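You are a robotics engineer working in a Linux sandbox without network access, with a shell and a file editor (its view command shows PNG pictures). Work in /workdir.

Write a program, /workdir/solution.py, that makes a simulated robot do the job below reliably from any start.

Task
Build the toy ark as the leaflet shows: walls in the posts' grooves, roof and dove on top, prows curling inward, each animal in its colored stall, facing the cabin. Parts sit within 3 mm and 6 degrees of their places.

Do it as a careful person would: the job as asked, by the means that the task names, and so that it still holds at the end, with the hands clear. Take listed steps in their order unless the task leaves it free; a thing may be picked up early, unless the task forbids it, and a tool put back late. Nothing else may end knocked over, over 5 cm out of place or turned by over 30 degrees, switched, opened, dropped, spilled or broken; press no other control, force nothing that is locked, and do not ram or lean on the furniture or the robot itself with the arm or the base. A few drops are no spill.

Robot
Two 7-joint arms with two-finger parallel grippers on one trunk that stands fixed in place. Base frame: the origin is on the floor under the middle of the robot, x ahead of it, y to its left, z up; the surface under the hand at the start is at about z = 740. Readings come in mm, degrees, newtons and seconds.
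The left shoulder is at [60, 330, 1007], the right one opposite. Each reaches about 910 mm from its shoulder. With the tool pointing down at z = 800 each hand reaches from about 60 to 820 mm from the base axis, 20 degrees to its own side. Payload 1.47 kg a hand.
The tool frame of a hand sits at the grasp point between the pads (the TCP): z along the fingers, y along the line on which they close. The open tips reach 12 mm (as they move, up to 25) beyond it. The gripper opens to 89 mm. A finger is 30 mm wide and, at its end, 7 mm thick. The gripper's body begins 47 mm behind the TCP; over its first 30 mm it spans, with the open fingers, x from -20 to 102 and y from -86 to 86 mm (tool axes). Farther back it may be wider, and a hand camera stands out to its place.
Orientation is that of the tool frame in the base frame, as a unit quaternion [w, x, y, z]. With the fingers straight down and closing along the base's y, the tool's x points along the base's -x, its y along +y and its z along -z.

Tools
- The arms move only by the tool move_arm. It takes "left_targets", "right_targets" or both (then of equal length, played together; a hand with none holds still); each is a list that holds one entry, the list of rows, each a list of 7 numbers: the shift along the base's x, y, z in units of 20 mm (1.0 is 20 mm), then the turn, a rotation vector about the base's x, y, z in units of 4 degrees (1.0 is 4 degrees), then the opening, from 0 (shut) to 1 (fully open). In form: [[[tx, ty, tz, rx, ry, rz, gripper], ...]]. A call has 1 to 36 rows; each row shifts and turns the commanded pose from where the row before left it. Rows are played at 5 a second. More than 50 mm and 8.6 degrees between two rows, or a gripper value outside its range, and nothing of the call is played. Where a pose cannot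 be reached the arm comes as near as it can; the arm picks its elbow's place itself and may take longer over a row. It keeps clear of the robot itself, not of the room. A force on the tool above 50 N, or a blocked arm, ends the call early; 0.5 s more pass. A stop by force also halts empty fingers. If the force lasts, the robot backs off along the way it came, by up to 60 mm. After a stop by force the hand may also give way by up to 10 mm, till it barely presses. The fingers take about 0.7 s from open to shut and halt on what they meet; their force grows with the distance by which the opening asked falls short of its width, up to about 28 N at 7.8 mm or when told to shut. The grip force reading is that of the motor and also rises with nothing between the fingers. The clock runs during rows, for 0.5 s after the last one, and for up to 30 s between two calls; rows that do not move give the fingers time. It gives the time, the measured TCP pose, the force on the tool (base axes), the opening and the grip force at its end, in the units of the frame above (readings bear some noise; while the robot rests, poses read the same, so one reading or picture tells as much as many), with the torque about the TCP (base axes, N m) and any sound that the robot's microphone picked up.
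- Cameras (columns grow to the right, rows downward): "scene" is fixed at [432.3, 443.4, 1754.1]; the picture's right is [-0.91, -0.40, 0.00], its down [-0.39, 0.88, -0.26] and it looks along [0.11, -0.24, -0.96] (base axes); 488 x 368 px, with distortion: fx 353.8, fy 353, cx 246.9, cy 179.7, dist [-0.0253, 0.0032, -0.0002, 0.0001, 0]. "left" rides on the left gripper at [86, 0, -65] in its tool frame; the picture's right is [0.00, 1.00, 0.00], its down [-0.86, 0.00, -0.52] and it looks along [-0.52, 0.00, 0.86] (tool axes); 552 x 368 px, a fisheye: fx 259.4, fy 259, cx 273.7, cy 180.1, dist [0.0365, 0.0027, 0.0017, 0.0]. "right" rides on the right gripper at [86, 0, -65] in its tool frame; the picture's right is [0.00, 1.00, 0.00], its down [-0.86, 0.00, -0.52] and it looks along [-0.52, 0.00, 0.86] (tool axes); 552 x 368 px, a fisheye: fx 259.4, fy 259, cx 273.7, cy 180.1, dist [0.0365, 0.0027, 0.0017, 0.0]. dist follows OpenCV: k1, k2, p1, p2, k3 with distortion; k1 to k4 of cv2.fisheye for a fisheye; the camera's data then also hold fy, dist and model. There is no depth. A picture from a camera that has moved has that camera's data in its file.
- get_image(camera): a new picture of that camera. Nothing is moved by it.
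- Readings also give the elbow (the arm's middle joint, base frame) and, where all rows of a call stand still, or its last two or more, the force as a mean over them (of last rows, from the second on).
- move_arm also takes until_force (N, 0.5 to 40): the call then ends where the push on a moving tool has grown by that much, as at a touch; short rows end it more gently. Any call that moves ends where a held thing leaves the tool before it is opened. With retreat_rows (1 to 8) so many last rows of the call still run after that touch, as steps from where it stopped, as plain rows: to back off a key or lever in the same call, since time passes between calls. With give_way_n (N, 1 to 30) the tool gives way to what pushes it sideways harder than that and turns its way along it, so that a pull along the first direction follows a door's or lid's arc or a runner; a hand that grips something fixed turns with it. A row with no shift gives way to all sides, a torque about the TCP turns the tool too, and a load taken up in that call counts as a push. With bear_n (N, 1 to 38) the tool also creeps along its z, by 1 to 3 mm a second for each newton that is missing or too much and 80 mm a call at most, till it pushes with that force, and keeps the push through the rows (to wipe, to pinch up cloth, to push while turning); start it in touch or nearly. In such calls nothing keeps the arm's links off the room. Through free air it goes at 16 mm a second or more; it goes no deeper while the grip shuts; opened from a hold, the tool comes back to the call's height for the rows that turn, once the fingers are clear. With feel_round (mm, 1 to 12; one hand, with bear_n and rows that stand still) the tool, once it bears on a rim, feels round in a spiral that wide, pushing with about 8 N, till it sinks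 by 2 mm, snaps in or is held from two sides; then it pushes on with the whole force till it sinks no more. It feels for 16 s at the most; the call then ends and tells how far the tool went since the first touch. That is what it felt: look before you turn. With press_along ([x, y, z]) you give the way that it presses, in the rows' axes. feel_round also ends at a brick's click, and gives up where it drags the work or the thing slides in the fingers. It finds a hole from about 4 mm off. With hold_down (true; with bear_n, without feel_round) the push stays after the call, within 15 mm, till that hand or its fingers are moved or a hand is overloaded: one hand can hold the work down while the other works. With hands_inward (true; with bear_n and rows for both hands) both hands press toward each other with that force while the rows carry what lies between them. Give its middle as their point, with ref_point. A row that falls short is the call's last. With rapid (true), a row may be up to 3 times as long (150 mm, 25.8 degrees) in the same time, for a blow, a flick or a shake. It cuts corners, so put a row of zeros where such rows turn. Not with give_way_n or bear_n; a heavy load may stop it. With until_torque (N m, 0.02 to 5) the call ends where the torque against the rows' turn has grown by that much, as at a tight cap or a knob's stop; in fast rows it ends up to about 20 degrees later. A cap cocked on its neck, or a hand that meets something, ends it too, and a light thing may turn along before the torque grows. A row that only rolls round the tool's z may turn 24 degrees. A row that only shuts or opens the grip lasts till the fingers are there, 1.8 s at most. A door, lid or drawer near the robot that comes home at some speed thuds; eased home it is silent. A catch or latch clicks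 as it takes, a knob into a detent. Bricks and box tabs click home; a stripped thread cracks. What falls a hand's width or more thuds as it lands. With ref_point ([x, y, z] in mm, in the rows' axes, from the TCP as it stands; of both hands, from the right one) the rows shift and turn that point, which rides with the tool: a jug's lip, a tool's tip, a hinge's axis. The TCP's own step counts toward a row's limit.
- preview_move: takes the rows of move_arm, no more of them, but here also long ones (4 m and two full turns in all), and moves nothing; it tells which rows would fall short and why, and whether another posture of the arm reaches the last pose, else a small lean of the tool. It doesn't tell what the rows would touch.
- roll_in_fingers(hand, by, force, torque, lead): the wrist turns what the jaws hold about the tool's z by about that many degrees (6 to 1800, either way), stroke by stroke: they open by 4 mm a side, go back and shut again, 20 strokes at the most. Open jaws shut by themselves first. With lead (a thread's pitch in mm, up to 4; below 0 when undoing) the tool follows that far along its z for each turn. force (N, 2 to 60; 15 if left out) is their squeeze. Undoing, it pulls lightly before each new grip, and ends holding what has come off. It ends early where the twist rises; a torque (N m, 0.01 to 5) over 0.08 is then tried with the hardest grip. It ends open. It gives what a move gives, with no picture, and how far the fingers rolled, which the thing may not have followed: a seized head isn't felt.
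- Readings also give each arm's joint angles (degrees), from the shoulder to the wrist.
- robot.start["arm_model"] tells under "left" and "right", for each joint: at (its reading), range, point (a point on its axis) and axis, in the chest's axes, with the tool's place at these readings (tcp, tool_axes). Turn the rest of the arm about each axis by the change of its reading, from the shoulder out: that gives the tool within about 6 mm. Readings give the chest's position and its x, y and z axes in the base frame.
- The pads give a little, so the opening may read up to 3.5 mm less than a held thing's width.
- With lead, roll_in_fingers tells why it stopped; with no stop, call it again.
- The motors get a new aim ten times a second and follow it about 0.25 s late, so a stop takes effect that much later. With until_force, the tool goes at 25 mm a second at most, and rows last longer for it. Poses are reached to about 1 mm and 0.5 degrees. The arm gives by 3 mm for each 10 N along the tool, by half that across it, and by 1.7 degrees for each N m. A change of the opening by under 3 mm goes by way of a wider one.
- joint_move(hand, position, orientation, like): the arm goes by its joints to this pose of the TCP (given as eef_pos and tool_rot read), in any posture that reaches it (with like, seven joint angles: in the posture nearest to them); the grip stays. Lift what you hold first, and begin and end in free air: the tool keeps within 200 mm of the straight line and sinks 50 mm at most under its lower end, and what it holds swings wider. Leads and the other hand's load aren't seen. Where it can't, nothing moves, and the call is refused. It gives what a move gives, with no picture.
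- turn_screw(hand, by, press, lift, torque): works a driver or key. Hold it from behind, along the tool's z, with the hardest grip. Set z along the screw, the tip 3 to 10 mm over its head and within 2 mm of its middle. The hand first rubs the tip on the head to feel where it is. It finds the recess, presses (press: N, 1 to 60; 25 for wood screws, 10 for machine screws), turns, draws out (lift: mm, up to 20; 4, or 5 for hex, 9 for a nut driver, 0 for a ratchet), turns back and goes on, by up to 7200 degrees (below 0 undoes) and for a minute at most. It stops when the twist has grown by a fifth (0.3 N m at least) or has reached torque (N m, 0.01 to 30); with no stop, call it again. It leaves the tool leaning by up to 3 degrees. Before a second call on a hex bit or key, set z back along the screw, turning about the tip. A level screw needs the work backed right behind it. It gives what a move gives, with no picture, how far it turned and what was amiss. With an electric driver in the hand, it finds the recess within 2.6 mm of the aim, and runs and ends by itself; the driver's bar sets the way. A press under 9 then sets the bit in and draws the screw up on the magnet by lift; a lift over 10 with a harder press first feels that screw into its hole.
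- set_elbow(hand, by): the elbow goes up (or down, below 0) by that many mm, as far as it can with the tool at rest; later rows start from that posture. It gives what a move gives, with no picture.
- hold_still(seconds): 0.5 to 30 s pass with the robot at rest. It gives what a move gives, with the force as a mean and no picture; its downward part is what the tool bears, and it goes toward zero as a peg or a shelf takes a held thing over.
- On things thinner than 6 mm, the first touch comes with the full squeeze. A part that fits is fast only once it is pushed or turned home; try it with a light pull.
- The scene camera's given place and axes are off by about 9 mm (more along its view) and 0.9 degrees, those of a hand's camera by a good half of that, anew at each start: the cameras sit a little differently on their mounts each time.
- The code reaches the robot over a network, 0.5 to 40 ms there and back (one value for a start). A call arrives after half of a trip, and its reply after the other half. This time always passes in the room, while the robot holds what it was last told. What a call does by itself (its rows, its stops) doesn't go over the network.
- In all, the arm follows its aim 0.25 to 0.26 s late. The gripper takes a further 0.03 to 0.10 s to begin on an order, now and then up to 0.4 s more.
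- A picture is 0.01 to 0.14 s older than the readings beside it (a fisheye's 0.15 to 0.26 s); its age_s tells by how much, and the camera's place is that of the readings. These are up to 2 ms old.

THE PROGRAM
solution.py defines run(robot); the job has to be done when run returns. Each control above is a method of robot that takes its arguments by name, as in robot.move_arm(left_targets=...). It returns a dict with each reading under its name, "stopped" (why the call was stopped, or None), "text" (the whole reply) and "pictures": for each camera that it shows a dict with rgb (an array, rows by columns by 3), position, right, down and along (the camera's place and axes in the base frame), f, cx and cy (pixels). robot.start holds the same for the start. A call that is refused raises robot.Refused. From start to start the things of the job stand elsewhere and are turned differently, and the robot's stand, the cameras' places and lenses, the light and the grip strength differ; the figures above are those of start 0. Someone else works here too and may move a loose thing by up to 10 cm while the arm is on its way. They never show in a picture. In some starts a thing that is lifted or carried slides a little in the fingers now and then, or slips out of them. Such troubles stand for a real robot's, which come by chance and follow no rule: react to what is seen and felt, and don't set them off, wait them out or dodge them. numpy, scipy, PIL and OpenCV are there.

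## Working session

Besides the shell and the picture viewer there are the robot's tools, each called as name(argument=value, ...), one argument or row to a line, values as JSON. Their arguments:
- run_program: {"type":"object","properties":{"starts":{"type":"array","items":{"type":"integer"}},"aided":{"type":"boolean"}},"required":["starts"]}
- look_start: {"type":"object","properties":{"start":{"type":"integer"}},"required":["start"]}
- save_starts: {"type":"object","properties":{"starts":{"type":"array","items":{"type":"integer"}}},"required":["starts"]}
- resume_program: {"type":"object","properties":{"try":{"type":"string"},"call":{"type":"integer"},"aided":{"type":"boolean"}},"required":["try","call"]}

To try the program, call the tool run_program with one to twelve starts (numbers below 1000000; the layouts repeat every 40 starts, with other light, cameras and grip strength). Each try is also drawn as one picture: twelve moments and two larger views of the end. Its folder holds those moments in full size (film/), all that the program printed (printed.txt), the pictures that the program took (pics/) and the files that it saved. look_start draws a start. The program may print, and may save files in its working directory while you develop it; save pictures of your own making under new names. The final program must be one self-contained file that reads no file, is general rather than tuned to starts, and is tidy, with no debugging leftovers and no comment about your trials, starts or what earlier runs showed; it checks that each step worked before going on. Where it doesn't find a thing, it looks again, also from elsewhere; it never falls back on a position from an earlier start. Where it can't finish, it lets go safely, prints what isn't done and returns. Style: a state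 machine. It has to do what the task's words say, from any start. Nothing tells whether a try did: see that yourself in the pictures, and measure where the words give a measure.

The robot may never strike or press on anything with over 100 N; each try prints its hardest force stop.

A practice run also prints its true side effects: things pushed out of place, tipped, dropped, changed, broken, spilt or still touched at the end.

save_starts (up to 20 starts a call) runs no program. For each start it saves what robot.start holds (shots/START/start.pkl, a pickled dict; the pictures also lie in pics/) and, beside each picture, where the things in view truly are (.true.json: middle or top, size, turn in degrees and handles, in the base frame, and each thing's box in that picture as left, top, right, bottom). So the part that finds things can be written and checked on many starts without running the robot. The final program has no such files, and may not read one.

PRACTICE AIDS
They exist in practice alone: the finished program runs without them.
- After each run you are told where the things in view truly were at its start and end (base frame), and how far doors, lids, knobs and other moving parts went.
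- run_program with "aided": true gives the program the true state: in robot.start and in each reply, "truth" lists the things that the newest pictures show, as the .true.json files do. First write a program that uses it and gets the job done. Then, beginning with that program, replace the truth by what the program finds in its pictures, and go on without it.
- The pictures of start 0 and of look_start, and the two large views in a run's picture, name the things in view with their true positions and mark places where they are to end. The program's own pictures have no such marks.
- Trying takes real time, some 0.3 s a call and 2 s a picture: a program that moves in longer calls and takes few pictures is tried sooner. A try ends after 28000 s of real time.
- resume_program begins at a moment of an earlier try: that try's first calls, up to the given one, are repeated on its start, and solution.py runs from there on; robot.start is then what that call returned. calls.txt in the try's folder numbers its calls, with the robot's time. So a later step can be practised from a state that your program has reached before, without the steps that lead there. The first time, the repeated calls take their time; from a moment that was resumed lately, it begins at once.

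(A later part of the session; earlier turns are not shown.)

```bash
cd /workdir && cat src/d_scene* src/e_arm*
```

```text
# ------------------------------------------------------------------ what stands where

STOCK = {"post": 4, "door wall": 1, "window wall": 1, "end wall": 2, "elephant": 2, "giraffe": 2, "lion": 2,
         "sheep": 2, "prow": 2, "roof": 1, "dove": 1}
WALLS = ("door wall", "window wall", "end wall")
CONVINCING = 1.0
HOVER = 65.0


class Job(NamedTuple):
    """A part's seat on the hull (the dove's: on the roof), how deep it goes in, and what must be there before."""
    name: str
    x: float
    y: float
    yaw: float
    rim: float
    depth: float
    needs: tuple = ()


JOBS = [*(Job("post", x, y, yaw, DECK, POST_DEPTH) for x, y, yaw in POST_SOCKETS),
        *(Job(name, x, y, yaw, DECK + CABIN, CABIN, ("post",)) for name, x, y, yaw in (
            ("window wall", 0, 36, 0), ("door wall", 0, -36, 0), ("end wall", 55, 0, 90), ("end wall", -55, 0, 90))),
        *(Job(name, x, y, 180 if x > 0 else 0, DECK, STALL_DEPTH)
          for name, (x, _) in STALLS.items() for y in (STALL_ROW, -STALL_ROW)),
        Job("prow", PROW_END, 0, 0, DECK, PROW_DEPTH), Job("prow", -PROW_END, 0, 180, DECK, PROW_DEPTH),
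        Job("roof", 0, 0, 0, DECK + CABIN, PLUG_DEPTH, ("post", *WALLS)),
        Job("dove", 0, 0, 0, RIDGE, PEG_DEPTH, ("roof",))]


class Place(NamedTuple):
    """A pose for a part, in the frame of the thing that takes it this deep (None: on the table)."""
    offset: np.ndarray
    anchor: Thing = None
    depth: float = 0.0
    cost: float = 0.0

    @property
    def pose(self):
        return self.anchor.pose @ self.offset if self.anchor else self.offset

    @property
    def rise(self):
        return max(HOVER, self.depth + 20)

    def holds(self, part, millimetres=3.0, degrees=6.0):
        return (length(carry(self.pose, part.model.middle) - part.middle) < millimetres and
                length(twist(self.pose, part.pose)) < degrees)


def separation(first, second):
    """The least distance between two things, seen from above."""
    first, second = (carry(thing.pose, thing.model.cloud)[:, :2] for thing in (first, second))
    return cKDTree(second).query(first)[0].min()


class Scene:
    def __init__(self):
        self.hull, self.leaflet, self.rack, self.holder = map(Thing, ("hull", "leaflet", "full rack", "holder"))
        self.parts = [Thing(name) for name, count in STOCK.items() for _ in range(count)]
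        self.things = [self.hull, self.leaflet, self.rack, self.holder] + self.parts
        self.table, self.highest = 740.0, 840.0
        self.tabletop, self.bare = np.ones(Layer.SHAPE, bool), np.zeros(Layer.SHAPE)

    def known(self, *but):
        return [thing for thing in self.things if thing.pose is not None and thing not in but]

    def missing(self, things=None):
        return [thing for thing in things or self.things if thing.offset is None]

    def loose(self, *but):
        return [part for part in self.known(*but) if part in self.parts and part.anchor is None]

    def top(self):
        """The height above which nothing on the table is in the way."""
        standing = [thing for thing in self.known(self.leaflet) if not isinstance(thing.anchor, Arm)]
        self.highest = max([self.highest] + [carry(thing.pose, thing.model.corners)[:, 2].max() for thing in standing])
        return self.highest

    def open_jobs(self):
        return [job for job in JOBS if not any(part.job is job for part in self.parts)]

    def ready_jobs(self):
        waiting = {job.name for job in self.open_jobs()}
        return [job for job in self.open_jobs() if not waiting & set(job.needs)]

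    def settle(self):
        """Count each part that sits in a seat of its kind, and no other, as doing that job."""
        for part in self.parts:
            if part.pose is not None and not isinstance(part.anchor, Arm):
                part.job, seats = None, [(job, seat) for job in self.open_jobs() + [part.job] if job and
                                         job.name == part.name for seat in self.seats(job)]
                part.job, seat = next((pair for pair in seats if pair[1].holds(part)), (None, None))
                part.attach(seat and seat.anchor)

    def seats(self, job):
        """The job's place; for a part that is the same from both sides, also turned round."""
        anchor = next(part for part in self.parts if part.name == "roof") if job.name == "dove" else self.hull
        if anchor.pose is None:
            return []
        back = 180 if job.name == "dove" and anchor.pose[:3, 0] @ self.hull.pose[:3, 0] < 0 else 0
        return [Place(flat(job.x, job.y, job.rim - job.depth, job.yaw + back + yaw), anchor, job.depth)
                for yaw in ((0, 180) if job.name in (*WALLS, "roof") else (0,))]

    def neighbours(self, thing, point):
        """The other loose parts about a point, the nearest first."""
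        near = [(length((part.middle - point)[:2]), part) for part in self.loose(thing) if part.name not in WALLS]
        return [part for distance, part in sorted(near, key=lambda pair: pair[0]) if distance < 110]

    def free_spots(self, part, radius, reserved):
        """Well spread spots of bare table before the hull, with the room to spare around a part of this radius."""
        cells = Layer.cells()
        taken = np.vstack([carry(thing.pose, thing.model.cloud) for thing in [*self.known(part), *reserved]])
        room = np.minimum(cKDTree(taken[:, :2]).query(cells)[0], self.bare.ravel() + 15) - radius
        usable = (room > 0) & (self.bare.ravel() > radius + 5) & (cells[:, 0] < self.hull.pose[0, 3] - 30)
        usable &= length(cells - part.middle[:2]) > 40
        spots = []
        while usable.any() and len(spots) < 16:
            best = np.argmax(np.where(usable, np.minimum(room, 50) - np.abs(cells[:, 1]) / 15, -np.inf))
            spots.append((cells[best], room[best]))
            usable &= length(cells - cells[best]) > 55
        return spots

    def slots(self, name):
        """Where the rack or the holder can take such a part."""
        if name in WALLS and self.rack.pose is not None:
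            return [(self.rack, self.rack.pose @ shift(0, y, SLOT_FLOOR)) for y, long in RACK_SLOTS
                    if (long < 80) == (name == "end wall")]
        if name in ("prow", "dove") and self.holder.pose is not None:
            return [(self.holder, self.holder.pose @ flat(x, 0, SLOT_FLOOR, yaw)) for x, wide in HOLDER_SLOTS
                    for yaw in (0, 90, 180, 270) if (wide > 12) == (name == "prow")]
        return []

    def clashes(self, trial, *but):
        """Whether the trial would share its room with a known thing."""
        points = carry(trial.pose, 0.8 * trial.model.cloud[::3] + 0.2 * trial.model.middle)
        return any((other.model.distance(carry(inverse(other.pose), points), 1) < -1).mean() > 0.3 or
                   length(other.middle - trial.middle) < 12 for other in self.known(*but)
                   if length(other.middle - trial.middle) < other.model.radius + trial.model.radius)

    def judge(self, name, pose, views, others, spread, turning=True):
        """Fit a pose, and those turned from it that look alike, to the edges; gives the best one's merit and thing."""
        model, rated = MODELS[name], []
        close = min(length(view.eye - carry(pose, model.middle)) for view in views) < 220
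        for yaw in (0, *(model.turns if turning else ())):
            trial = Thing(name, pose @ flat(*model.middle, yaw) @ shift(-model.middle), spread)
            share, count = refine(trial, views, others, spread, spans=COARSE if close or model.radius > 80 else FINE)
            rated.append((share, count, likeness(trial, views, others)[0], trial))
            if share + rated[0][2] < CONVINCING - 0.45 and not yaw:
                break
        share, _, paint, best = max(rated, key=lambda r: (r[0] - 0.5) * r[1] / rated[0][1] + r[2])
        if name == "post" and share + paint > CONVINCING - 0.45:
            quarters = [Thing(name, best.pose @ turn(Z, yaw), spread) for yaw in range(0, 360, 90)]
            best = max(quarters, key=lambda trial: contrast(trial, views, others))
            share, _ = refine(best, views, others, spread)
        return share + paint, best

    def confirm(self, thing, views, turning=False):
        """Whether the views leave the thing near its pose, which they then improve."""
        others = self.known(thing)
        if likeness(thing, views, others)[1] < 0.2:
            return True
        merit, trial = self.judge(thing.name, thing.pose, views, others, thing.play, turning)
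        if merit > CONVINCING - 0.3:
            thing.pose = trial.pose
        return merit > CONVINCING - 0.3

    def notice_gaps(self, view):
        """Give up the poses of nearby things where the view shows bare table instead."""
        for thing in self.loose():
            if length(thing.middle - view.eye) < 330:
                score, share = likeness(thing, [view], self.known(thing))
                if score < -0.25 and share > 0.5:
                    thing.lose()

    def adopt(self, rated, least):
        """Give the best of the rated poses to the things that are missing; says whether any was taken."""
        before = len(self.missing())
        for merit, trial in sorted(rated, key=lambda pair: -pair[0]):
            wanted = [thing for thing in self.missing() if thing.name == trial.name]
            if merit > least and wanted and not self.clashes(trial):
                wanted[0].pose, wanted[0].play, wanted[0].merit = trial.pose, trial.play, merit
        return len(self.missing()) < before

    def candidates(self, things, views, floor, height, fallen, allowed):
        """Rated poses of the missing ones among the things, from blobs of their paint at a height above the floor."""
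        names, rated = [thing.name for thing in self.missing(things)], []
        layer = Layer(views, floor + height, self.known()) if names else None
        for name in sorted(set(names)):
            model = MODELS[name]
            for seed in layer.peaks(model.paint, model.radius, allowed)[:names.count(name) + 3]:
                near = best_views(views, seed, model.radius, self.known(), 5)
                rests = model.rests[1:] if fallen else model.rests[:1]
                found = guesses(model, rests, seed - Z * height, near) if near else []
                rated += [self.judge(name, pose, near, self.known(), ON_LEVEL, not fallen)
                          for score, pose in found if score > 0.2 and not self.clashes(Thing(name, pose))]
        return rated

    def search(self, things, views, height, least=CONVINCING):
        """Look for things that stand on the table."""
        while self.adopt(self.candidates(things, views, self.table, height, False, self.tabletop), least):
            pass

    def search_slots(self, views):
        """Look for missing parts in the rack and the holder."""
        rated = []
        for name in sorted({part.name for part in self.missing(self.parts)}):
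            for _, pose in self.slots(name):
                near = best_views(views, carry(pose, MODELS[name].middle), 20, self.known(), 6)
                if near and not self.clashes(Thing(name, pose)):
                    rated.append(self.judge(name, pose, near, self.known(), IN_SLOT, False))
        return self.adopt(rated, CONVINCING - 0.2)

    def search_parts(self, views, allowed=True):
        """Look for the missing parts in the slots, standing on the table and lying on it."""
        while self.search_slots(views):
            pass
        allowed, standing = allowed & self.tabletop, [part for part in self.parts if part.name not in WALLS]
        while self.missing(self.parts):
            rated = self.candidates(standing, views, self.table, 28, False, allowed)
            if not self.adopt(rated, CONVINCING + 0.2):
                if not self.adopt(rated + self.candidates(self.parts, views, self.table, 8, True, allowed), CONVINCING):
                    break

    def search_fixtures(self, views):
        """With the hull found: the table's extent, the leaflet behind the hull, the rack and the holder."""
        bare = cv2.morphologyEx((Layer(views, self.table, []).evidence(TABLE) > 0.45).astype("u1"),
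                                cv2.MORPH_OPEN, np.ones((5, 5)))
        if bare.any():
            left, top, wide, high = cv2.boundingRect(bare)
            self.tabletop[:] = False
            self.tabletop[max(top - 2, 0):, max(left - 2, 0):left + wide + 2] = True
        if self.leaflet.pose is None:
            model, start = self.leaflet.model, shift(self.hull.pose[:2, 3], self.table)
            steps = itertools.product(range(60, 300, 20), range(-240, 241, 40), (-12, 0, 12))
            poses = moved(start, start[:3, 3], list(steps))
            near = best_views(views, start[:3, 3] + 160 * X, 150, [], 6)
            score, pose = climb(model, poses[support(model, poses, near).argmax()], near, 22, 6, 8)
            if score > 0.3:
                self.leaflet.pose, self.leaflet.merit = pose, score
        self.search([self.rack], views, 45, 0.7)
        self.search([self.holder], views, 20, 0.7)
        if self.rack.pose is not None:
            self.rack.model = MODELS["rack"]

    def map_table(self, views):
        """For each cell of the table, how far it is to the table's edge or to something unknown."""
        layer = Layer(views, self.table, self.known())
        clutter = layer.average(lambda view, pixels: 1 - view.evidence(pixels, TABLE).clip(0)) > 0.65
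        clutter = cv2.morphologyEx(clutter.astype("u1"), cv2.MORPH_OPEN, np.ones((5, 5))) | ~self.tabletop
        self.bare = Layer.STEP * cv2.distanceTransform(np.pad(1 - clutter, 1), cv2.DIST_L2, 5)[1:-1, 1:-1]

# ------------------------------------------------------------------ the arms

LONGEST_STRETCH = 640.0


def down(yaw, lean=0.0, towards=0.0):
    """Fingers down with the camera at yaw + 180 degrees, then leant so that they point towards a heading."""
    return turn(carry(turn(Z, towards), -Y), lean) @ turn(Z, yaw) @ turn(Y, 180)


class Setback(Exception):
    """A step did not go as planned; the text says what was seen or felt."""


class Arm:
    def __init__(self, robot, side):
        self.robot, self.side, self.sign = robot, side, 1 if side == "left" else -1
        model, chest = robot.start["arm_model"][side], np.array(robot.start["chest position"])
        self.home, self.ranges = np.array(model["at"]), np.array(model["range"])
        self.points, self.axes = model["point"] + chest, unit(np.array(model["axis"]))
        self.home_tool = shift(model["tcp"] + chest)
        self.home_tool[:3, :3] = Rotation.from_matrix(np.transpose(model["tool_axes"])).as_matrix()
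        self.shoulder = self.points[1]
        self.parking = shift(330, 520 * self.sign, 1080) @ down(180)
        self.camera = Camera()
        self.note(robot.start)
        self.aim, self.opening = self.pose, self.width

    def note(self, reply):
        self.pose = shift(reply[self.side + "_eef_pos"])
        self.pose[:3, :3] = Rotation.from_quat(np.roll(reply[self.side + "_tool_rot"], -1)).as_matrix()
        self.width = reply[self.side + "_gripper_width"]
        self.force = np.array(reply[self.side + "_force"])
        self.stopped = reply.get("stopped")

    def chain(self, joints):
        """For rows of joint angles: the tool's poses, and each joint's point and axis."""
        poses, points, axes = np.tile(np.eye(4), (len(joints), 1, 1)), [], []
        for point, axis, angles in zip(self.points, self.axes, (joints - self.home).T):
            points.append(poses[:, :3, :3] @ point + poses[:, :3, 3])
            axes.append(poses[:, :3, :3] @ axis)
            poses[:, :3, :3] = poses[:, :3, :3] @ Rotation.from_rotvec(np.outer(angles, axis), True).as_matrix()
            poses[:, :3, 3] = points[-1] - poses[:, :3, :3] @ point
        return poses @ self.home_tool, np.stack(points, 1), np.stack(axes, 1)

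    def posture(self, poses, swivel):
        """Elbow-up joint angles for the poses, and whether the arm can take each with ease."""
        poses = np.array(poses).reshape(-1, 4, 4)
        joints = np.tile([0.0, 20, swivel, 90, 0, 70, 0], (len(poses), 1))
        joints[:, 0] = self.axes[0, 2] * heading((poses[:, :3, 3] - 247 * poses[:, :3, 2] - self.shoulder).T)
        free = [0, 1, 3, 4, 5, 6]
        for step in range(14):
            tools, points, axes = self.chain(joints)
            swing = Rotation.from_matrix(poses[:, :3, :3] @ tools[:, :3, :3].transpose(0, 2, 1)).as_rotvec()
            if not step:
                joints[:, 6] = np.sign((swing * axes[:, 6]).sum(1)) * np.degrees(length(swing))
                continue
            error = np.c_[(poses[:, :3, 3] - tools[:, :3, 3]) / 300, swing]
            rates = np.concatenate([np.cross(axes, tools[:, None, :3, 3] - points) / 300, axes], 2)[:, free]
            change = np.linalg.solve(rates @ rates.transpose(0, 2, 1) + 3e-4 * np.eye(6), rates @ error[..., None])[..., 0]
            joints[:, free] += np.degrees(change) / np.maximum(1, np.abs(change).max(1) / 0.4)[:, None]
        joints[:, 6] = (joints[:, 6] + 180) % 360 - 180
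        legal = ((joints > self.ranges[:, 0] + 8) & (joints < self.ranges[:, 1] - 8)).all(1)
        legal &= (joints[:, 5] > 10) & (np.abs(joints[:, 4]) < 125) & (length(error) < 0.003)
        return joints, legal & (length(points[:, 4] - self.shoulder) < LONGEST_STRETCH + 5)

    def spare(self, poses):
        """A quick estimate of the reach, in mm, that is left at each pose."""
        wrist = poses[:, :3, 3] - 247 * poses[:, :3, 2] - self.shoulder
        return LONGEST_STRETCH - np.hypot(dot(wrist, poses[:, :3, 2]), length(np.cross(wrist, poses[:, :3, 2])) - 76)

    def reaches(self, poses):
        """Joint angles for the first pose from which all are reached with ease, the elbow swung if need be."""
        for swivel in (0, 30, -30, 60):
            joints, legal = self.posture(poses, swivel)
            if legal.all() and np.ptp(joints, axis=0).max() < 60:
                return joints[0].tolist()
        return None

    def rows(self, goal, step=40.0):
        """Rows that take the commanded pose straight to the goal."""
        way, swing = goal[:3, 3] - self.aim[:3, 3], twist(self.aim, goal)
        count = int(max(1, np.ceil(length(way) / step), np.ceil(length(swing) / 8)))
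        return [np.r_[way / 20 / count, swing / 4 / count, self.opening / FULL_OPENING].tolist()] * count

    def play(self, rows, **options):
        self.note(self.robot.move_arm(**{self.side + "_targets": [rows]}, **options))

    def glide(self, goal, step=40.0, touch=None):
        """Go straight to the goal; with touch, stop at a push of that many newtons and say so."""
        start, rows = self.aim, self.rows(goal, step)
        self.aim = goal
        for first in range(0, len(rows), 36):
            self.play(rows[first:first + 36], **({"until_force": touch} if touch else {}))
            if self.stopped:
                way = unit(goal[:3, 3] - start[:3, 3])
                self.aim = shift(way * (way @ (self.pose - goal)[:3, 3])) @ goal
                if not touch:
                    raise Setback(f"the {self.side} arm was {self.stopped}")
                return True
        return False

    def edge(self, goal, touch=6.0):
        """Go to the goal with care, through what ought to be free air."""
        if self.glide(goal, 5, touch):
            raise Setback(f"the {self.side} arm was {self.stopped}")

    def steer(self, hold, target, gain, step=5.0, touch=2.5):
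        """Take a held part to the target's height, making up for a share of its measured error on the way."""
        now, pivot = self.pose @ hold, (self.aim @ hold)[:3, 3]
        way, swing = (target - now)[:3, 3] * [gain, gain, 1], gain * twist(now, target)
        return self.glide(shift(pivot + way) @ turn(swing) @ shift(-pivot) @ self.aim, step, touch)

    def rub(self, radius, push):
        """Go round a small circle while bearing down."""
        steps = np.diff(np.vstack([(0, 0), circle(0, 0, radius, 8), (radius, 0), (0, 0)]), axis=0)
        self.play([[x / 20, y / 20, 0, 0, 0, 0, self.opening / FULL_OPENING] for x, y in steps.tolist()],
                  bear_n=push, press_along=[0, 0, -1])
        self.aim = shift(0, 0, self.pose[2, 3] - 0.3 * push - self.aim[2, 3]) @ self.aim

    def jump(self, goal, *then):
        """Go to the goal by the joints, in a posture that also suits the poses that follow."""
        joints = self.reaches([goal, *then]) or self.reaches([goal]) or self.posture(goal, 0)[0][0].tolist()
        orientation = np.roll(Rotation.from_matrix(goal[:3, :3]).as_quat(), 1)
        self.note(self.robot.joint_move(hand=self.side, position=goal[:3, 3].tolist(),
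                                        orientation=orientation.tolist(), like=joints))
        self.aim = self.pose if self.stopped else goal
        if self.stopped:
            raise Setback(f"the {self.side} arm was {self.stopped}")

    def within_reach(self, pose):
        """The pose, drawn in towards the shoulder if it has to be."""
        inwards = unit((self.shoulder - pose[:3, 3]) * [1, 1, 0])
        poses = [shift(inwards * distance) @ pose for distance in range(0, 400, 8)]
        return poses[np.argmax(self.spare(np.array(poses)) > -1)]

    def aloft(self, pose, height):
        return self.within_reach(shift(0, 0, max(0, height - pose[2, 3])) @ pose)

    def travel(self, goal, height, *then):
        """Rise to the height, cross over and come down to the goal."""
        if self.aim[2, 3] < height - 5:
            self.glide(self.aloft(self.aim, height))
        hub = shift(480, 280 * self.sign, max(height, 1020))
        for detour in ([], [hub @ down(180)], [hub @ down(90 * self.sign), hub @ down(180)]):
            try:
                for pose in detour:
                    self.jump(pose)
                self.jump(self.aloft(goal, height), goal, *then)
                break
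            except self.robot.Refused:
                if detour:
                    self.glide(shift(hub[:3, 3] - self.aim[:3, 3]) @ self.aim)
        else:
            raise Setback(f"the {self.side} arm finds no way to {goal[:3, 3].round()}")
        if length((self.aim - goal)[:3, 3]) > 1:
            self.edge(goal)

    def grip(self, opening):
        self.opening = float(np.clip(opening, 0, FULL_OPENING))
        self.play(self.rows(self.aim))

    def rest(self):
        self.note(self.robot.hold_still(seconds=0.5))

    def look(self):
        self.rest()
        picture = self.robot.get_image(camera=self.side)["pictures"][self.side]
        return View(picture, self.pose, self.width, self.camera)
```

```bash
cd /workdir && cat src/f_plan* src/g_build*
```

```text
# ------------------------------------------------------------------ plans

LEANS = (0, 12, -12, 24, -24, 36, -36, 45, -45)
GAP = 4.0
DETOUR = 5.0
HANDY_DEPTH, HANDY_REACH = 705.0, 762.0


class Grasp(NamedTuple):
    """The tool's pose in a thing's frame, the width between the pads, the opening on the way in, and its flaws."""
    tool: np.ndarray
    width: float
    opening: int
    cost: float = 0.0
    square: bool = True


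class Move(NamedTuple):
    """An arm takes a thing to a place by a grasp or, with a pull, hooks it and draws it that way."""
    cost: float
    thing: Thing
    arm: Arm
    grasp: Grasp
    place: Place = None
    pull: np.ndarray = None


def pinch(model, pad, square):
    """The grasp that results when pads, 10 mm from their ends at this frame, close on the model."""
    points = carry(inverse(pad), model.cloud)
    between = points[(np.abs(points[:, 0]) < 15) & (np.abs(points[:, 2] + 6) < 16)]
    if len(between) < 12:
        return None
    low, high = between[:, 1].min(), between[:, 1].max()
    opening = round(high - low + (2 if square else 4) * GAP)
    patches = [between[np.abs(between[:, 1] - face) < (0.6 if square else 2), ::2] for face in (low, high)]
    centres = np.array([patch.mean(0) for patch in patches])
    size = min(2 * np.abs(np.linalg.det(np.cov(patch.T, bias=True))) ** 0.25 for patch in patches)
    lever = length(carry(pad, np.insert(centres.mean(0), 1, 0)) - model.mass_centre)
    cost = (22 / (size + 10)) ** 5 + length(centres[0] - centres[1]) / 8 + (lever + abs(centres[0, 0])) / 30
    tool = pad @ shift(0, (low + high) / 2, 10 - fingertip(high - low))
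    if opening > FULL_OPENING or hand_solid(opening).distance(carry(inverse(tool), model.cloud), 3).min() < 2.5:
        return None
    return Grasp(tool, high - low, opening, cost if square else 4 + cost / 10, square)


@lru_cache(None)
def grasps(name, up, square):
    """Ways to pinch a part that rests with this direction up: square on its flat sides, or any other way."""
    model, found = MODELS[name], []
    axis = min((Y, X, Z), key=lambda direction: abs(direction @ up) // 0.4)
    up = unit(up - axis * (axis @ up))
    level = shift(model.mass_centre)
    level[:3, :3] = np.c_[np.cross(axis, up), axis, up]
    for skew, lean in itertools.product(range(0, 180, 30), LEANS):
        frame = level @ turn(Z, skew)
        if square != (np.abs(frame[0 if name == "post" else 1:2, 1]).max() > 0.99):
            continue
        points, tried = carry(inverse(frame), model.cloud), []
        corner = np.abs(turn(Y, lean)[2, :3]) @ (15, 0, 10)
        for along in np.ptp(points[:, 0]) * np.array([0, 0.15, -0.15, 0.3, -0.3]):
            top = points[np.abs(points[:, 0] - along) < 15, 2].max()
            tried += [pinch(model, frame @ shift(along, 0, lowest + corner) @ turn(Y, lean) @ down(0), square)
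                      for lowest in np.unique(np.maximum(top - np.array([13, 20, 28, 38]), points[:, 2].min() + 3))]
        tried = sorted(filter(None, tried), key=lambda grasp: grasp.cost)[:10 if square else 5]
        found += [grasp._replace(tool=grasp.tool @ turn(Z, flip)) for grasp in tried for flip in (0, 180)
                  if grasp.cost < 6]
    return found


class Planner:
    """Chooses moves for the scene as it stands."""

    def __init__(self, scene, arms):
        self.scene, self.arms, self.rated = scene, arms, {}

    def cloud(self, thing, middle):
        """Points of all other things near the middle."""
        points = np.vstack([carry(other.pose, other.model.cloud) for other in self.scene.known(thing)])
        return points[length((points - middle)[:, :2]) < 220]

    def clearance(self, tool, opening, cloud):
        hand = hand_solid(opening)
        lowest = carry(tool, hand.corners)[:, 2].min()
        points = carry(inverse(tool), cloud[cloud[:, 2] > lowest - 8])
        return min(hand.distance(points, 8).min(initial=8), lowest - self.scene.table + 1)

    def rate(self, part, place, choices):
        """What it costs each arm (rows) to hold the part at the place by each grasp (columns)."""
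        key = (place.pose.tobytes(), id(choices))
        if key not in self.rated:
            tools = place.pose @ np.array([grasp.tool for grasp in choices]).reshape(-1, 4, 4)
            lean = np.degrees(np.arccos(-tools[:, 2, 2].clip(-1, 1)))
            spare = np.array([np.minimum(arm.spare(tools), arm.spare(shift(0, 0, place.rise) @ tools))
                              for arm in self.arms])
            costs = np.where((spare > 0) & (lean < 49) & (np.abs(tools[:, 2, 1]) < 0.45),
                             (lean / 30) ** 2 + (np.maximum(30 - spare, 0) / 30) ** 2, np.inf)
            if not place.cost:
                cloud = self.cloud(part, place.pose[:3, 3])
                for index in np.flatnonzero(np.isfinite(costs).any(0)):
                    room = self.clearance(tools[index], choices[index].opening, cloud)
                    costs[:, index] += ((8 - room) / 4) ** 2 if room > 1.5 else np.inf
            self.rated[key] = costs
        return self.rated[key]

    def options(self, part, start, end, square):
        choices = grasps(part.name, tuple(start.pose[2, :3].round(1) + 0.0), square)
        flaws = np.array([grasp.cost + (0 if square or not end.anchor else DETOUR) for grasp in choices])
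        return choices, self.rate(part, start, choices) + self.rate(part, end, choices) + flaws + end.cost

    def leg(self, part, start, end, square):
        """The cheapest move from one place to another that the arm's joints and the room allow, if any."""
        choices, costs = self.options(part, start, end, square)
        for row, column in zip(*np.unravel_index(np.argsort(costs, None)[:40], costs.shape)):
            arm, grasp = self.arms[row], choices[column]
            if np.isinf(costs[row, column]):
                break
            if all(self.fits(arm, part, place, grasp) for place in (start, end)):
                return Move(costs[row, column], part, arm, grasp, end)
        return None

    def fits(self, arm, thing, place, grasp, room=1.5):
        tool = place.pose @ grasp.tool
        return (self.clearance(tool, grasp.opening, self.cloud(thing, tool[:3, 3])) > room and
                arm.reaches([shift(0, 0, place.rise) @ tool, tool]))

    def stops(self, part, reserved):
        """Places where the part can wait: free slots, and roomy spots on the table."""
        scene, model = self.scene, part.model
        stops = [Place(inverse(stand.pose) @ pose, stand, SLOT_DEPTH, 1.0) for stand, pose in scene.slots(part.name)
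                 if not scene.clashes(Thing(part.name, pose), part)]
        if part.name not in WALLS:
            tippy = 4.0 if part.name in ("prow", "dove") else 0.1
            for spot, room in scene.free_spots(part, length(model.bounds[1, :2]) + 12, reserved):
                stops += [Place(flat(*spot, scene.table, yaw), cost=tippy + (max(45 - room, 0) / 25) ** 2)
                          for yaw in range(0, 360, 30)]
        return stops

    def relay(self, part, seats, reserved=()):
        """The first of two moves by way of a stop; with no seats, the move that merely sets the part aside."""
        start, stops = Place(part.pose), self.stops(part, reserved)
        for square in (True, False):
            rated = []
            for stop in stops:
                onward = [(self.options(part, stop, seat, True)[1].min(initial=np.inf), seat) for seat in seats]
                cost, seat = min(onward, key=lambda pair: pair[0], default=(0, None))
                rated.append((cost + self.options(part, start, stop, square)[1].min(initial=np.inf), stop, seat))
            moves = []
            for _, stop, seat in sorted(rated, key=lambda entry: entry[0])[:30]:
                first = self.leg(part, start, stop, square)
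                second = first and (self.leg(part, stop, seat, True) if seat else first._replace(cost=0))
                if second:
                    moves.append(first._replace(cost=first.cost + second.cost))
                    if len(moves) == 3:
                        break
            if moves:
                return cheapest(moves)
        return None

    def bring(self, parts, seats):
        """The best move that takes one of the parts to one of the seats, or on its way there."""
        move = cheapest(self.leg(part, Place(part.pose), seat, True) for part in parts for seat in seats)
        if move and move.cost < 2 * DETOUR:
            return move
        relay = cheapest(self.relay(part, seats) for part in parts)
        return cheapest([move, relay and relay._replace(cost=relay.cost + DETOUR)])

    def clear(self, things, reserved=()):
        """A move that sets one of the things aside."""
        return next(filter(None, (self.relay(thing, [], reserved) for thing in things)), None)

    def nearest_arm(self, point):
        return min(self.arms, key=lambda arm: length(arm.shoulder - point))

    def draw(self, thing, hooks, pull, goal):
        """Pull a thing by one of the hooks; if loose parts are in its way to the goal, set one aside first."""
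        scene, arm, moves = self.scene, self.nearest_arm((thing.pose @ hooks[0].tool)[:3, 3]), []
        for hook in hooks:
            tools = [shift(step) @ thing.pose @ hook.tool for step in (0 * Z, pull, HOVER * Z)]
            if arm.reaches(tools):
                cloud = self.cloud(thing, tools[0][:3, 3])
                room = min(self.clearance(tool, hook.opening, cloud) for tool in tools[:2])
                moves.append(Move(hook.cost + (DETOUR if room < 2 else 0), thing, arm, hook, pull=pull))
        move = cheapest(moves)
        if move:
            swept = [Thing(thing.name, pose) for pose in (shift(pull / 2) @ thing.pose, goal)]
            near = [part for part in scene.loose(thing) if min(separation(part, other) for other in swept) < 8]
            if move.cost >= DETOUR:
                near += scene.neighbours(thing, (thing.pose @ move.grasp.tool)[:3, 3])[:1]
            return self.clear(near, swept) or (move if move.cost < DETOUR else None)
        return None

    def draw_hull(self):
        """If some seats are hard to reach, draw the hull's farther end in with a fingertip in an outer stall."""
        hull, shoulder = self.scene.hull, self.nearest_arm(self.scene.rack.middle).shoulder
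        facing = turn(Z, 0 if hull.pose[0, 1] > 0 else 180)
        axis = (hull.pose @ facing)[:3, 0]
        end, slant = np.copysign(STALLS["lion"][0], axis[0]), abs(axis[0]) * STALLS["lion"][0]
        end_walls = carry(hull.pose, [(55, 0, 0), (-55, 0, 0)])
        excess = max(hull.pose[0, 3] + slant - HANDY_DEPTH, length((end_walls - shoulder)[:, :2]).max() - HANDY_REACH)
        if excess < 0:
            return None
        way = np.clip(max(excess + slant, 1.7 * slant), 15, 40)
        stall = facing @ shift(end, -STALL_ROW, DECK - STALL_DEPTH + 2)
        hooks = [Grasp(stall @ down(0, lean, 90) @ shift(0, -21, 1 - fingertip(35)) @ turn(Z, flip), 0, 35, lean / 15)
                 for lean in (14, 24, 34) for flip in (0, 180)]
        goal = shift(-0.4 * way * X) @ hull.pose @ turn(Z, np.copysign(way / 4.3, end))
        return self.draw(hull, hooks, -(way + 4) * X, goal)

    def draw_roof(self, roof):
        """Hook the shut fingers behind the nearer end of the ridge, to turn it and draw it in."""
        along, across = (self.nearest_arm(roof.middle).shoulder - roof.middle) @ roof.pose[:3, :2]
        facing = flat(0, 0, 0, 0 if across < 0 else 180)
        ridge = facing @ shift(-40 * np.sign(along * across), 22, 38)
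        hooks = [Grasp(ridge @ down(-90, lean, 90) @ shift(15.5, 0, -fingertip(0)), 0, 0, lean / 15)
                 for lean in (15, 30, 42)]
        pull = -52 * (roof.pose @ facing)[:3, 1]
        return self.draw(roof, hooks, pull, shift(pull / 2) @ roof.pose)

    def next_move(self, job):
        """What to do next for the job: make the hull and the parts easy to reach, then bring a part to its seat."""
        scene, hull = self.scene, self.scene.hull
        parts = [part for part in scene.loose() if part.name == job.name]
        behind = [part for part in scene.loose() if part.name not in (*WALLS, "roof") and
                  part.middle[0] > hull.middle[0] and abs(part.middle[1] - hull.middle[1]) < 260]
        begun = any(part.job for part in scene.parts)
        return ((None if begun else self.draw_hull()) or self.clear(behind) or self.bring(parts, scene.seats(job)) or
                (self.draw_roof(*parts) if job.name == "roof" else self.draw_hull()) or
                self.clear(other for part in parts for other in scene.neighbours(part, part.middle)))


def cheapest(moves):
    return min(filter(None, moves), key=lambda move: move.cost, default=None)

# ------------------------------------------------------------------ the job

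SWEEP = [(500, 400, 980, 180, 15), (640, 380, 980, 180, 35), (560, 330, 960, -90, 0), (430, 170, 960, -45, 0),
         (520, 60, 980, 90, 0), (620, 80, 980, 180, 35)]
DECK_VIEWS = [(90, 180, 0, 145), (130, -90, 0, 145), (20, 90, 0, 145), (60, 180, 30, 160)]
SEARCHES, MOVES_PER_JOB, LOOKS_PER_MOVE, SETBACKS = 3, 9, 4, 40


class Builder:
    """The state machine: each state acts, checks what came of it and returns the next state."""

    def __init__(self, robot):
        self.robot, self.scene = robot, Scene()
        self.arms = [Arm(robot, side) for side in ("left", "right")]
        self.move = self.origin = None
        self.views, self.sought, self.moves = [], [], Counter()
        self.searches = self.looks = self.setbacks = self.inspections = 0

    def run(self):
        state = self.survey
        while state:
            state = self.step(state)

    def step(self, state):
        try:
            return state()
        except (Setback, self.robot.Refused) as trouble:
            print(f"{state.__name__}: {trouble}")
            self.setbacks += 1
            return None if self.setbacks > SETBACKS + 3 else self.finish if self.setbacks > SETBACKS else self.recover

    # -------------------------------------------------------------- helpers

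    def held(self):
        return next((part for part in self.scene.parts if part.anchor in self.arms), None)

    def go(self, arm, goal, *then):
        """Take one arm to the goal, above everything, with the other one out of its way."""
        for mover, pose in [(other, other.parking) for other in self.arms if other is not arm] + [(arm, goal)]:
            part = self.held()
            hang = length(carry(part.offset, part.model.corners)).max() if part and part.anchor is mover else 0
            if length((mover.aim - pose)[:3, 3]) > 1 or length(twist(mover.aim, pose)) > 1:
                mover.travel(pose, self.scene.top() + 35 + max(hang, 35), *(then if mover is arm else ()))

    def tour(self, arm, poses):
        """Pictures from those of the poses that the arm can take."""
        views = []
        for pose in poses:
            pose = arm.aloft(pose, self.scene.top() + (130 if self.held() else 40))
            if arm.reaches([pose]):
                self.go(arm, pose)
                views.append(arm.look())
        return views

    def sweep(self, arms):
        """Pictures of the whole table, from other places with each search."""
        back, swing = 25 * self.searches, 20 * self.searches
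        return [view for arm in arms for view in self.tour(arm, [
            shift(x - back, y * arm.sign, z) @ down((yaw + swing) * arm.sign, lean) for x, y, z, yaw, lean in SWEEP])]

    def circle_round(self, arm, point):
        """Pictures of a spot from three sides."""
        return self.tour(arm, [shift(point[:2], self.scene.table + 200) @ down(yaw * arm.sign, lean)
                               for yaw, lean in ((-80, 0), (180, 15), (80, 0))])

    def watch(self, arm, thing):
        """Look from where the arm is, and insist that the thing is still in its place."""
        view = arm.look()
        if not self.scene.confirm(thing, [view]):
            thing.lose()
        self.scene.notice_gaps(view)
        if thing.pose is None:
            raise Setback(f"the {thing.name} is not seen where it was")
        return view

    # -------------------------------------------------------------- finding things

    def survey(self):
        """Find the hull, adjust both cameras on its deck, and find everything else."""
        scene, hull = self.scene, self.scene.hull
        far = self.sweep(self.arms)
        table = np.array([(x, y, scene.table) for x in range(470, 800, 6) for y in range(-330, 330, 6)])
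        for arm in self.arms:
            shown = [(view, table[view.shows(table, []) & (length(table - view.eye) < 450)])
                     for view in far if view.camera is arm.camera]
            arm.camera.learn_colours(np.vstack([view.colours(view.project(points)[None])[0] for view, points in shown]))
        scene.search([hull], far, DECK, 0.6)
        if hull.pose is None:
            self.searches += 1
            return self.survey if self.searches < SEARCHES else self.finish
        calibrate(hull, far, [], (10, 7, 4))
        views = far + [view for arm in self.arms[::-1] for view in self.tour(arm, [
            shift(hull.pose[:2, 3] + (0, side * arm.sign), scene.table + height) @ down(yaw * arm.sign, lean)
            for side, yaw, lean, height in DECK_VIEWS])]
        calibrate(hull, views, [], COARSE)
        scene.table = hull.pose[2, 3]
        scene.search_fixtures(views)
        scene.search_parts(views)
        scene.map_table(views)
        self.views = views
        return self.choose

    def search(self):
        """Look for what is missing: first around where it was last seen, then all over the table."""
        scene, part = self.scene, self.held()
        arms = [part.anchor] if part else self.arms
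        spots = [thing.last_seen for thing in scene.missing() if thing.last_seen is not None]
        if spots and not self.searches:
            self.views = self.circle_round(min(arms, key=lambda arm: length(arm.shoulder - spots[0])), spots[0])
        else:
            self.views = self.views[-20:] + self.sweep(arms)
        self.searches += 1
        scene.search([scene.hull], self.views, DECK, 0.6)
        if scene.hull.pose is not None:
            if scene.missing([scene.leaflet, scene.rack, scene.holder]) and len(self.views) > 3:
                scene.search_fixtures(self.views)
            scene.search_parts(self.views)
        self.sought = scene.missing()
        return self.choose

    def inspect(self):
        """Look the work over from all sides; a part that does not sit right is taken up again."""
        scene = self.scene
        self.inspections += 1
        views = [view for arm in self.arms
                 for view in self.circle_round(arm, scene.hull.middle + 110 * arm.sign * Y)]
        if not scene.confirm(scene.hull, views):
            scene.hull.lose()
            return self.choose
        for part in scene.parts:
            near = best_views(views, part.middle, part.model.radius, scene.known(part), 4) if part.job else []
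            if near and not scene.confirm(part, near, part.name in STALLS):
                part.lose()
        before = len(scene.open_jobs())
        scene.settle()
        return self.choose if scene.missing(scene.parts) or len(scene.open_jobs()) > before else self.finish

    # -------------------------------------------------------------- moving things

    def choose(self):
        """Decide on the next move: for the first open job, in the leaflet's order, that can be done."""
        scene, planner = self.scene, Planner(self.scene, self.arms)
        if any(thing not in self.sought for thing in scene.missing()):
            self.sought, self.searches = scene.missing(), 0
        if scene.missing([scene.hull, *scene.parts]) and self.searches < SEARCHES:
            return self.search
        if scene.hull.pose is None:
            return self.finish
        scene.settle()
        if self.held():
            return self.replan
        for job in scene.ready_jobs():
            self.move = planner.next_move(job) if self.moves[job] < MOVES_PER_JOB else None
            if self.move:
                self.moves[job] += 1
                self.looks = 0
                return self.approach
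        return self.inspect if self.inspections < SEARCHES else self.finish

    def approach(self):
        """Hover above the thing and make sure of its pose."""
        _, thing, arm, grasp, _, pull = self.move
        expected = Place(thing.pose)
        self.go(arm, shift(HOVER * Z) @ thing.pose @ grasp.tool, thing.pose @ grasp.tool)
        arm.grip(grasp.opening)
        self.watch(arm, thing)
        if any(part not in self.sought for part in self.scene.missing()):
            return self.choose
        if not expected.holds(thing, 5, 10):
            return self.choose
        return self.pick if pull is None else self.drag

    def drag(self):
        _, thing, arm, grasp, _, pull = self.move
        hook = thing.pose @ grasp.tool
        arm.edge(shift(12 * Z) @ hook)
        if arm.steer(np.eye(4), hook, 1, 2, 3):
            if arm.pose[2, 3] > hook[2, 3] + 4:
                raise Setback(f"the finger did not get behind the edge of the {thing.name}")
            arm.glide(shift(2 * Z) @ arm.aim)
        arm.glide(shift(pull) @ arm.aim, 5, 12)
        arm.glide(shift(-3 * unit(pull)) @ arm.aim)
        arm.glide(arm.within_reach(shift(HOVER * Z) @ arm.aim))
        thing.lose()
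        return self.choose

    def pick(self):
        _, part, arm, grasp, _, _ = self.move
        tool = part.pose @ grasp.tool
        arm.edge(shift(30 * Z) @ tool, 4)
        if arm.steer(np.eye(4), tool, 0.7, 5, 4):
            raise Setback(f"the hand met something on its way down to the {part.name}")
        arm.grip(0)
        if abs(arm.width + 1 - grasp.width) > (2.5 if grasp.square else 8):
            raise Setback(f"the fingers closed to {arm.width:.0f} mm on the {part.name}, not {grasp.width:.0f}")
        error = inverse(tool) @ arm.pose
        self.origin = Place(part.pose, cost=1.0)
        part.anchor = arm
        part.offset = inverse(grasp.tool @ shift(error[:3, 3] * (X + Z)) @ turn(twist(np.eye(4), error) * Y))
        arm.edge(shift(HOVER * Z) @ arm.aim, 10)
        return self.transport

    def transport(self):
        _, part, arm, _, place, _ = self.move
        tool = place.pose @ inverse(part.offset)
        self.go(arm, shift(place.rise * Z) @ tool, tool)
        return self.align

    def align(self):
        """Above the place: see how the part lies in the fingers now, and where the place is."""
        _, part, arm, grasp, place, _ = self.move
        self.looks += 1
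        view = self.watch(arm, place.anchor) if place.anchor in self.scene.parts + [self.scene.hull] else arm.look()
        if arm.width < 2.5:
            raise Setback(f"the {part.name} has left the fingers")
        trial = Thing(part.name, part.pose)
        share, _ = refine(trial, [view], [], (3, 0.1, 3, 0.2, 6, 0.2), arm.pose, COARSE)
        held = grasp._replace(tool=inverse(part.offset))
        if place is not self.origin and not Planner(self.scene, self.arms).fits(arm, part, place, held, 0):
            return self.replan
        return self.insert

    def replan(self):
        """With a part in the hand: go on to its place if that still can be done, or else set it down."""
        _, part, arm, grasp, place, _ = self.move
        planner, held = Planner(self.scene, self.arms), grasp._replace(tool=inverse(part.offset))
        if self.looks >= LOOKS_PER_MOVE or not planner.fits(arm, part, place, held, 0):
            stops = sorted(planner.stops(part, ()), key=lambda stop: stop.cost)
            place = next((stop for stop in stops if planner.fits(arm, part, stop, held)), self.origin)
            self.move, self.looks = self.move._replace(place=place), 0
        return self.transport

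    def insert(self):
        """Lower the part; where it meets a rim, feel for the opening."""
        _, part, arm, _, place, _ = self.move
        rim = shift(place.depth * Z) @ place.pose

        def sunk():
            if arm.width < 2.5:
                raise Setback(f"the {part.name} has left the fingers")
            return rim[2, 3] - part.pose[2, 3]

        if arm.steer(part.offset, shift(12 * Z) @ rim, 1, touch=4):
            raise Setback(f"the {part.name} met something above its place")
        for attempt in range(8 if part.name in WALLS else 3):
            miss = 0.3 * np.sqrt(attempt * self.looks) * turn(Z, 137.5 * attempt + 90 * self.looks)[:3, 0]
            arm.steer(part.offset, shift(miss + 5 * Z) @ rim, 1)
            arm.steer(part.offset, shift(miss + 2.5 * Z) @ rim, 0.5)
            arm.glide(shift(-7 * Z) @ arm.aim, 1.5, 2.5)
            for radius in () if part.name in WALLS or not place.depth else (1.0, 1.6, 2.2):
                if sunk() < 2.5:
                    arm.rub(radius, 2.5)
            if sunk() > min(2.5, place.depth - 2.5):
                break
            arm.glide(shift(6 * Z) @ arm.aim)
        else:
            arm.glide(shift((place.rise - place.depth - 6) * Z) @ arm.aim)
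            return self.align if self.looks < LOOKS_PER_MOVE else self.replan
        for _ in range(4):
            if sunk() < place.depth - 1:
                arm.glide(shift((sunk() - place.depth - 2) * Z) @ arm.aim, 3, 3)
            if sunk() < place.depth - 1:
                arm.rub(0.6, 5)
        return self.release

    def release(self):
        _, part, arm, grasp, place, _ = self.move
        part.attach(None)
        if place.holds(part):
            part.pose = place.pose
        part.play = IN_SLOT if place.anchor else ON_LEVEL
        arm.grip(grasp.opening)
        arm.edge(arm.within_reach(shift(HOVER * Z) @ arm.aim))
        self.watch(arm, part)
        return self.choose

    # -------------------------------------------------------------- trouble, and the end

    def recover(self):
        """See what the hands hold, and back them away."""
        for arm in self.arms:
            arm.rest()
            arm.aim, part = arm.pose, self.held()
            if part and part.anchor is arm and arm.width < 2.5:
                part.lose()
            if not arm.opening and not (self.held() and part.anchor is arm):
                arm.grip(arm.width + 2 * GAP)
            if arm.pose[2, 3] < self.scene.top() + 30:
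                arm.glide(arm.within_reach(shift(HOVER * Z) @ arm.aim), 5, 15)
        return self.choose if self.scene.hull.last_seen is not None or self.views else self.survey

    def finish(self):
        part = self.held()
        if part:
            arm, tool = part.anchor, self.origin.pose @ inverse(part.offset)
            self.go(arm, shift(HOVER * Z) @ tool, tool)
            arm.glide(shift(-2 * Z) @ tool, 3, 3)
            part.attach(None)
            arm.grip(arm.width + 2 * GAP)
        self.go(self.arms[0], self.arms[0].parking)
        undone = Counter(job.name for job in self.scene.open_jobs())
        print("Not done: " + ", ".join(f"{count} x {name}" for name, count in undone.items()) if undone
              else "The ark is built.")


def run(robot):
    Builder(robot).run()
```

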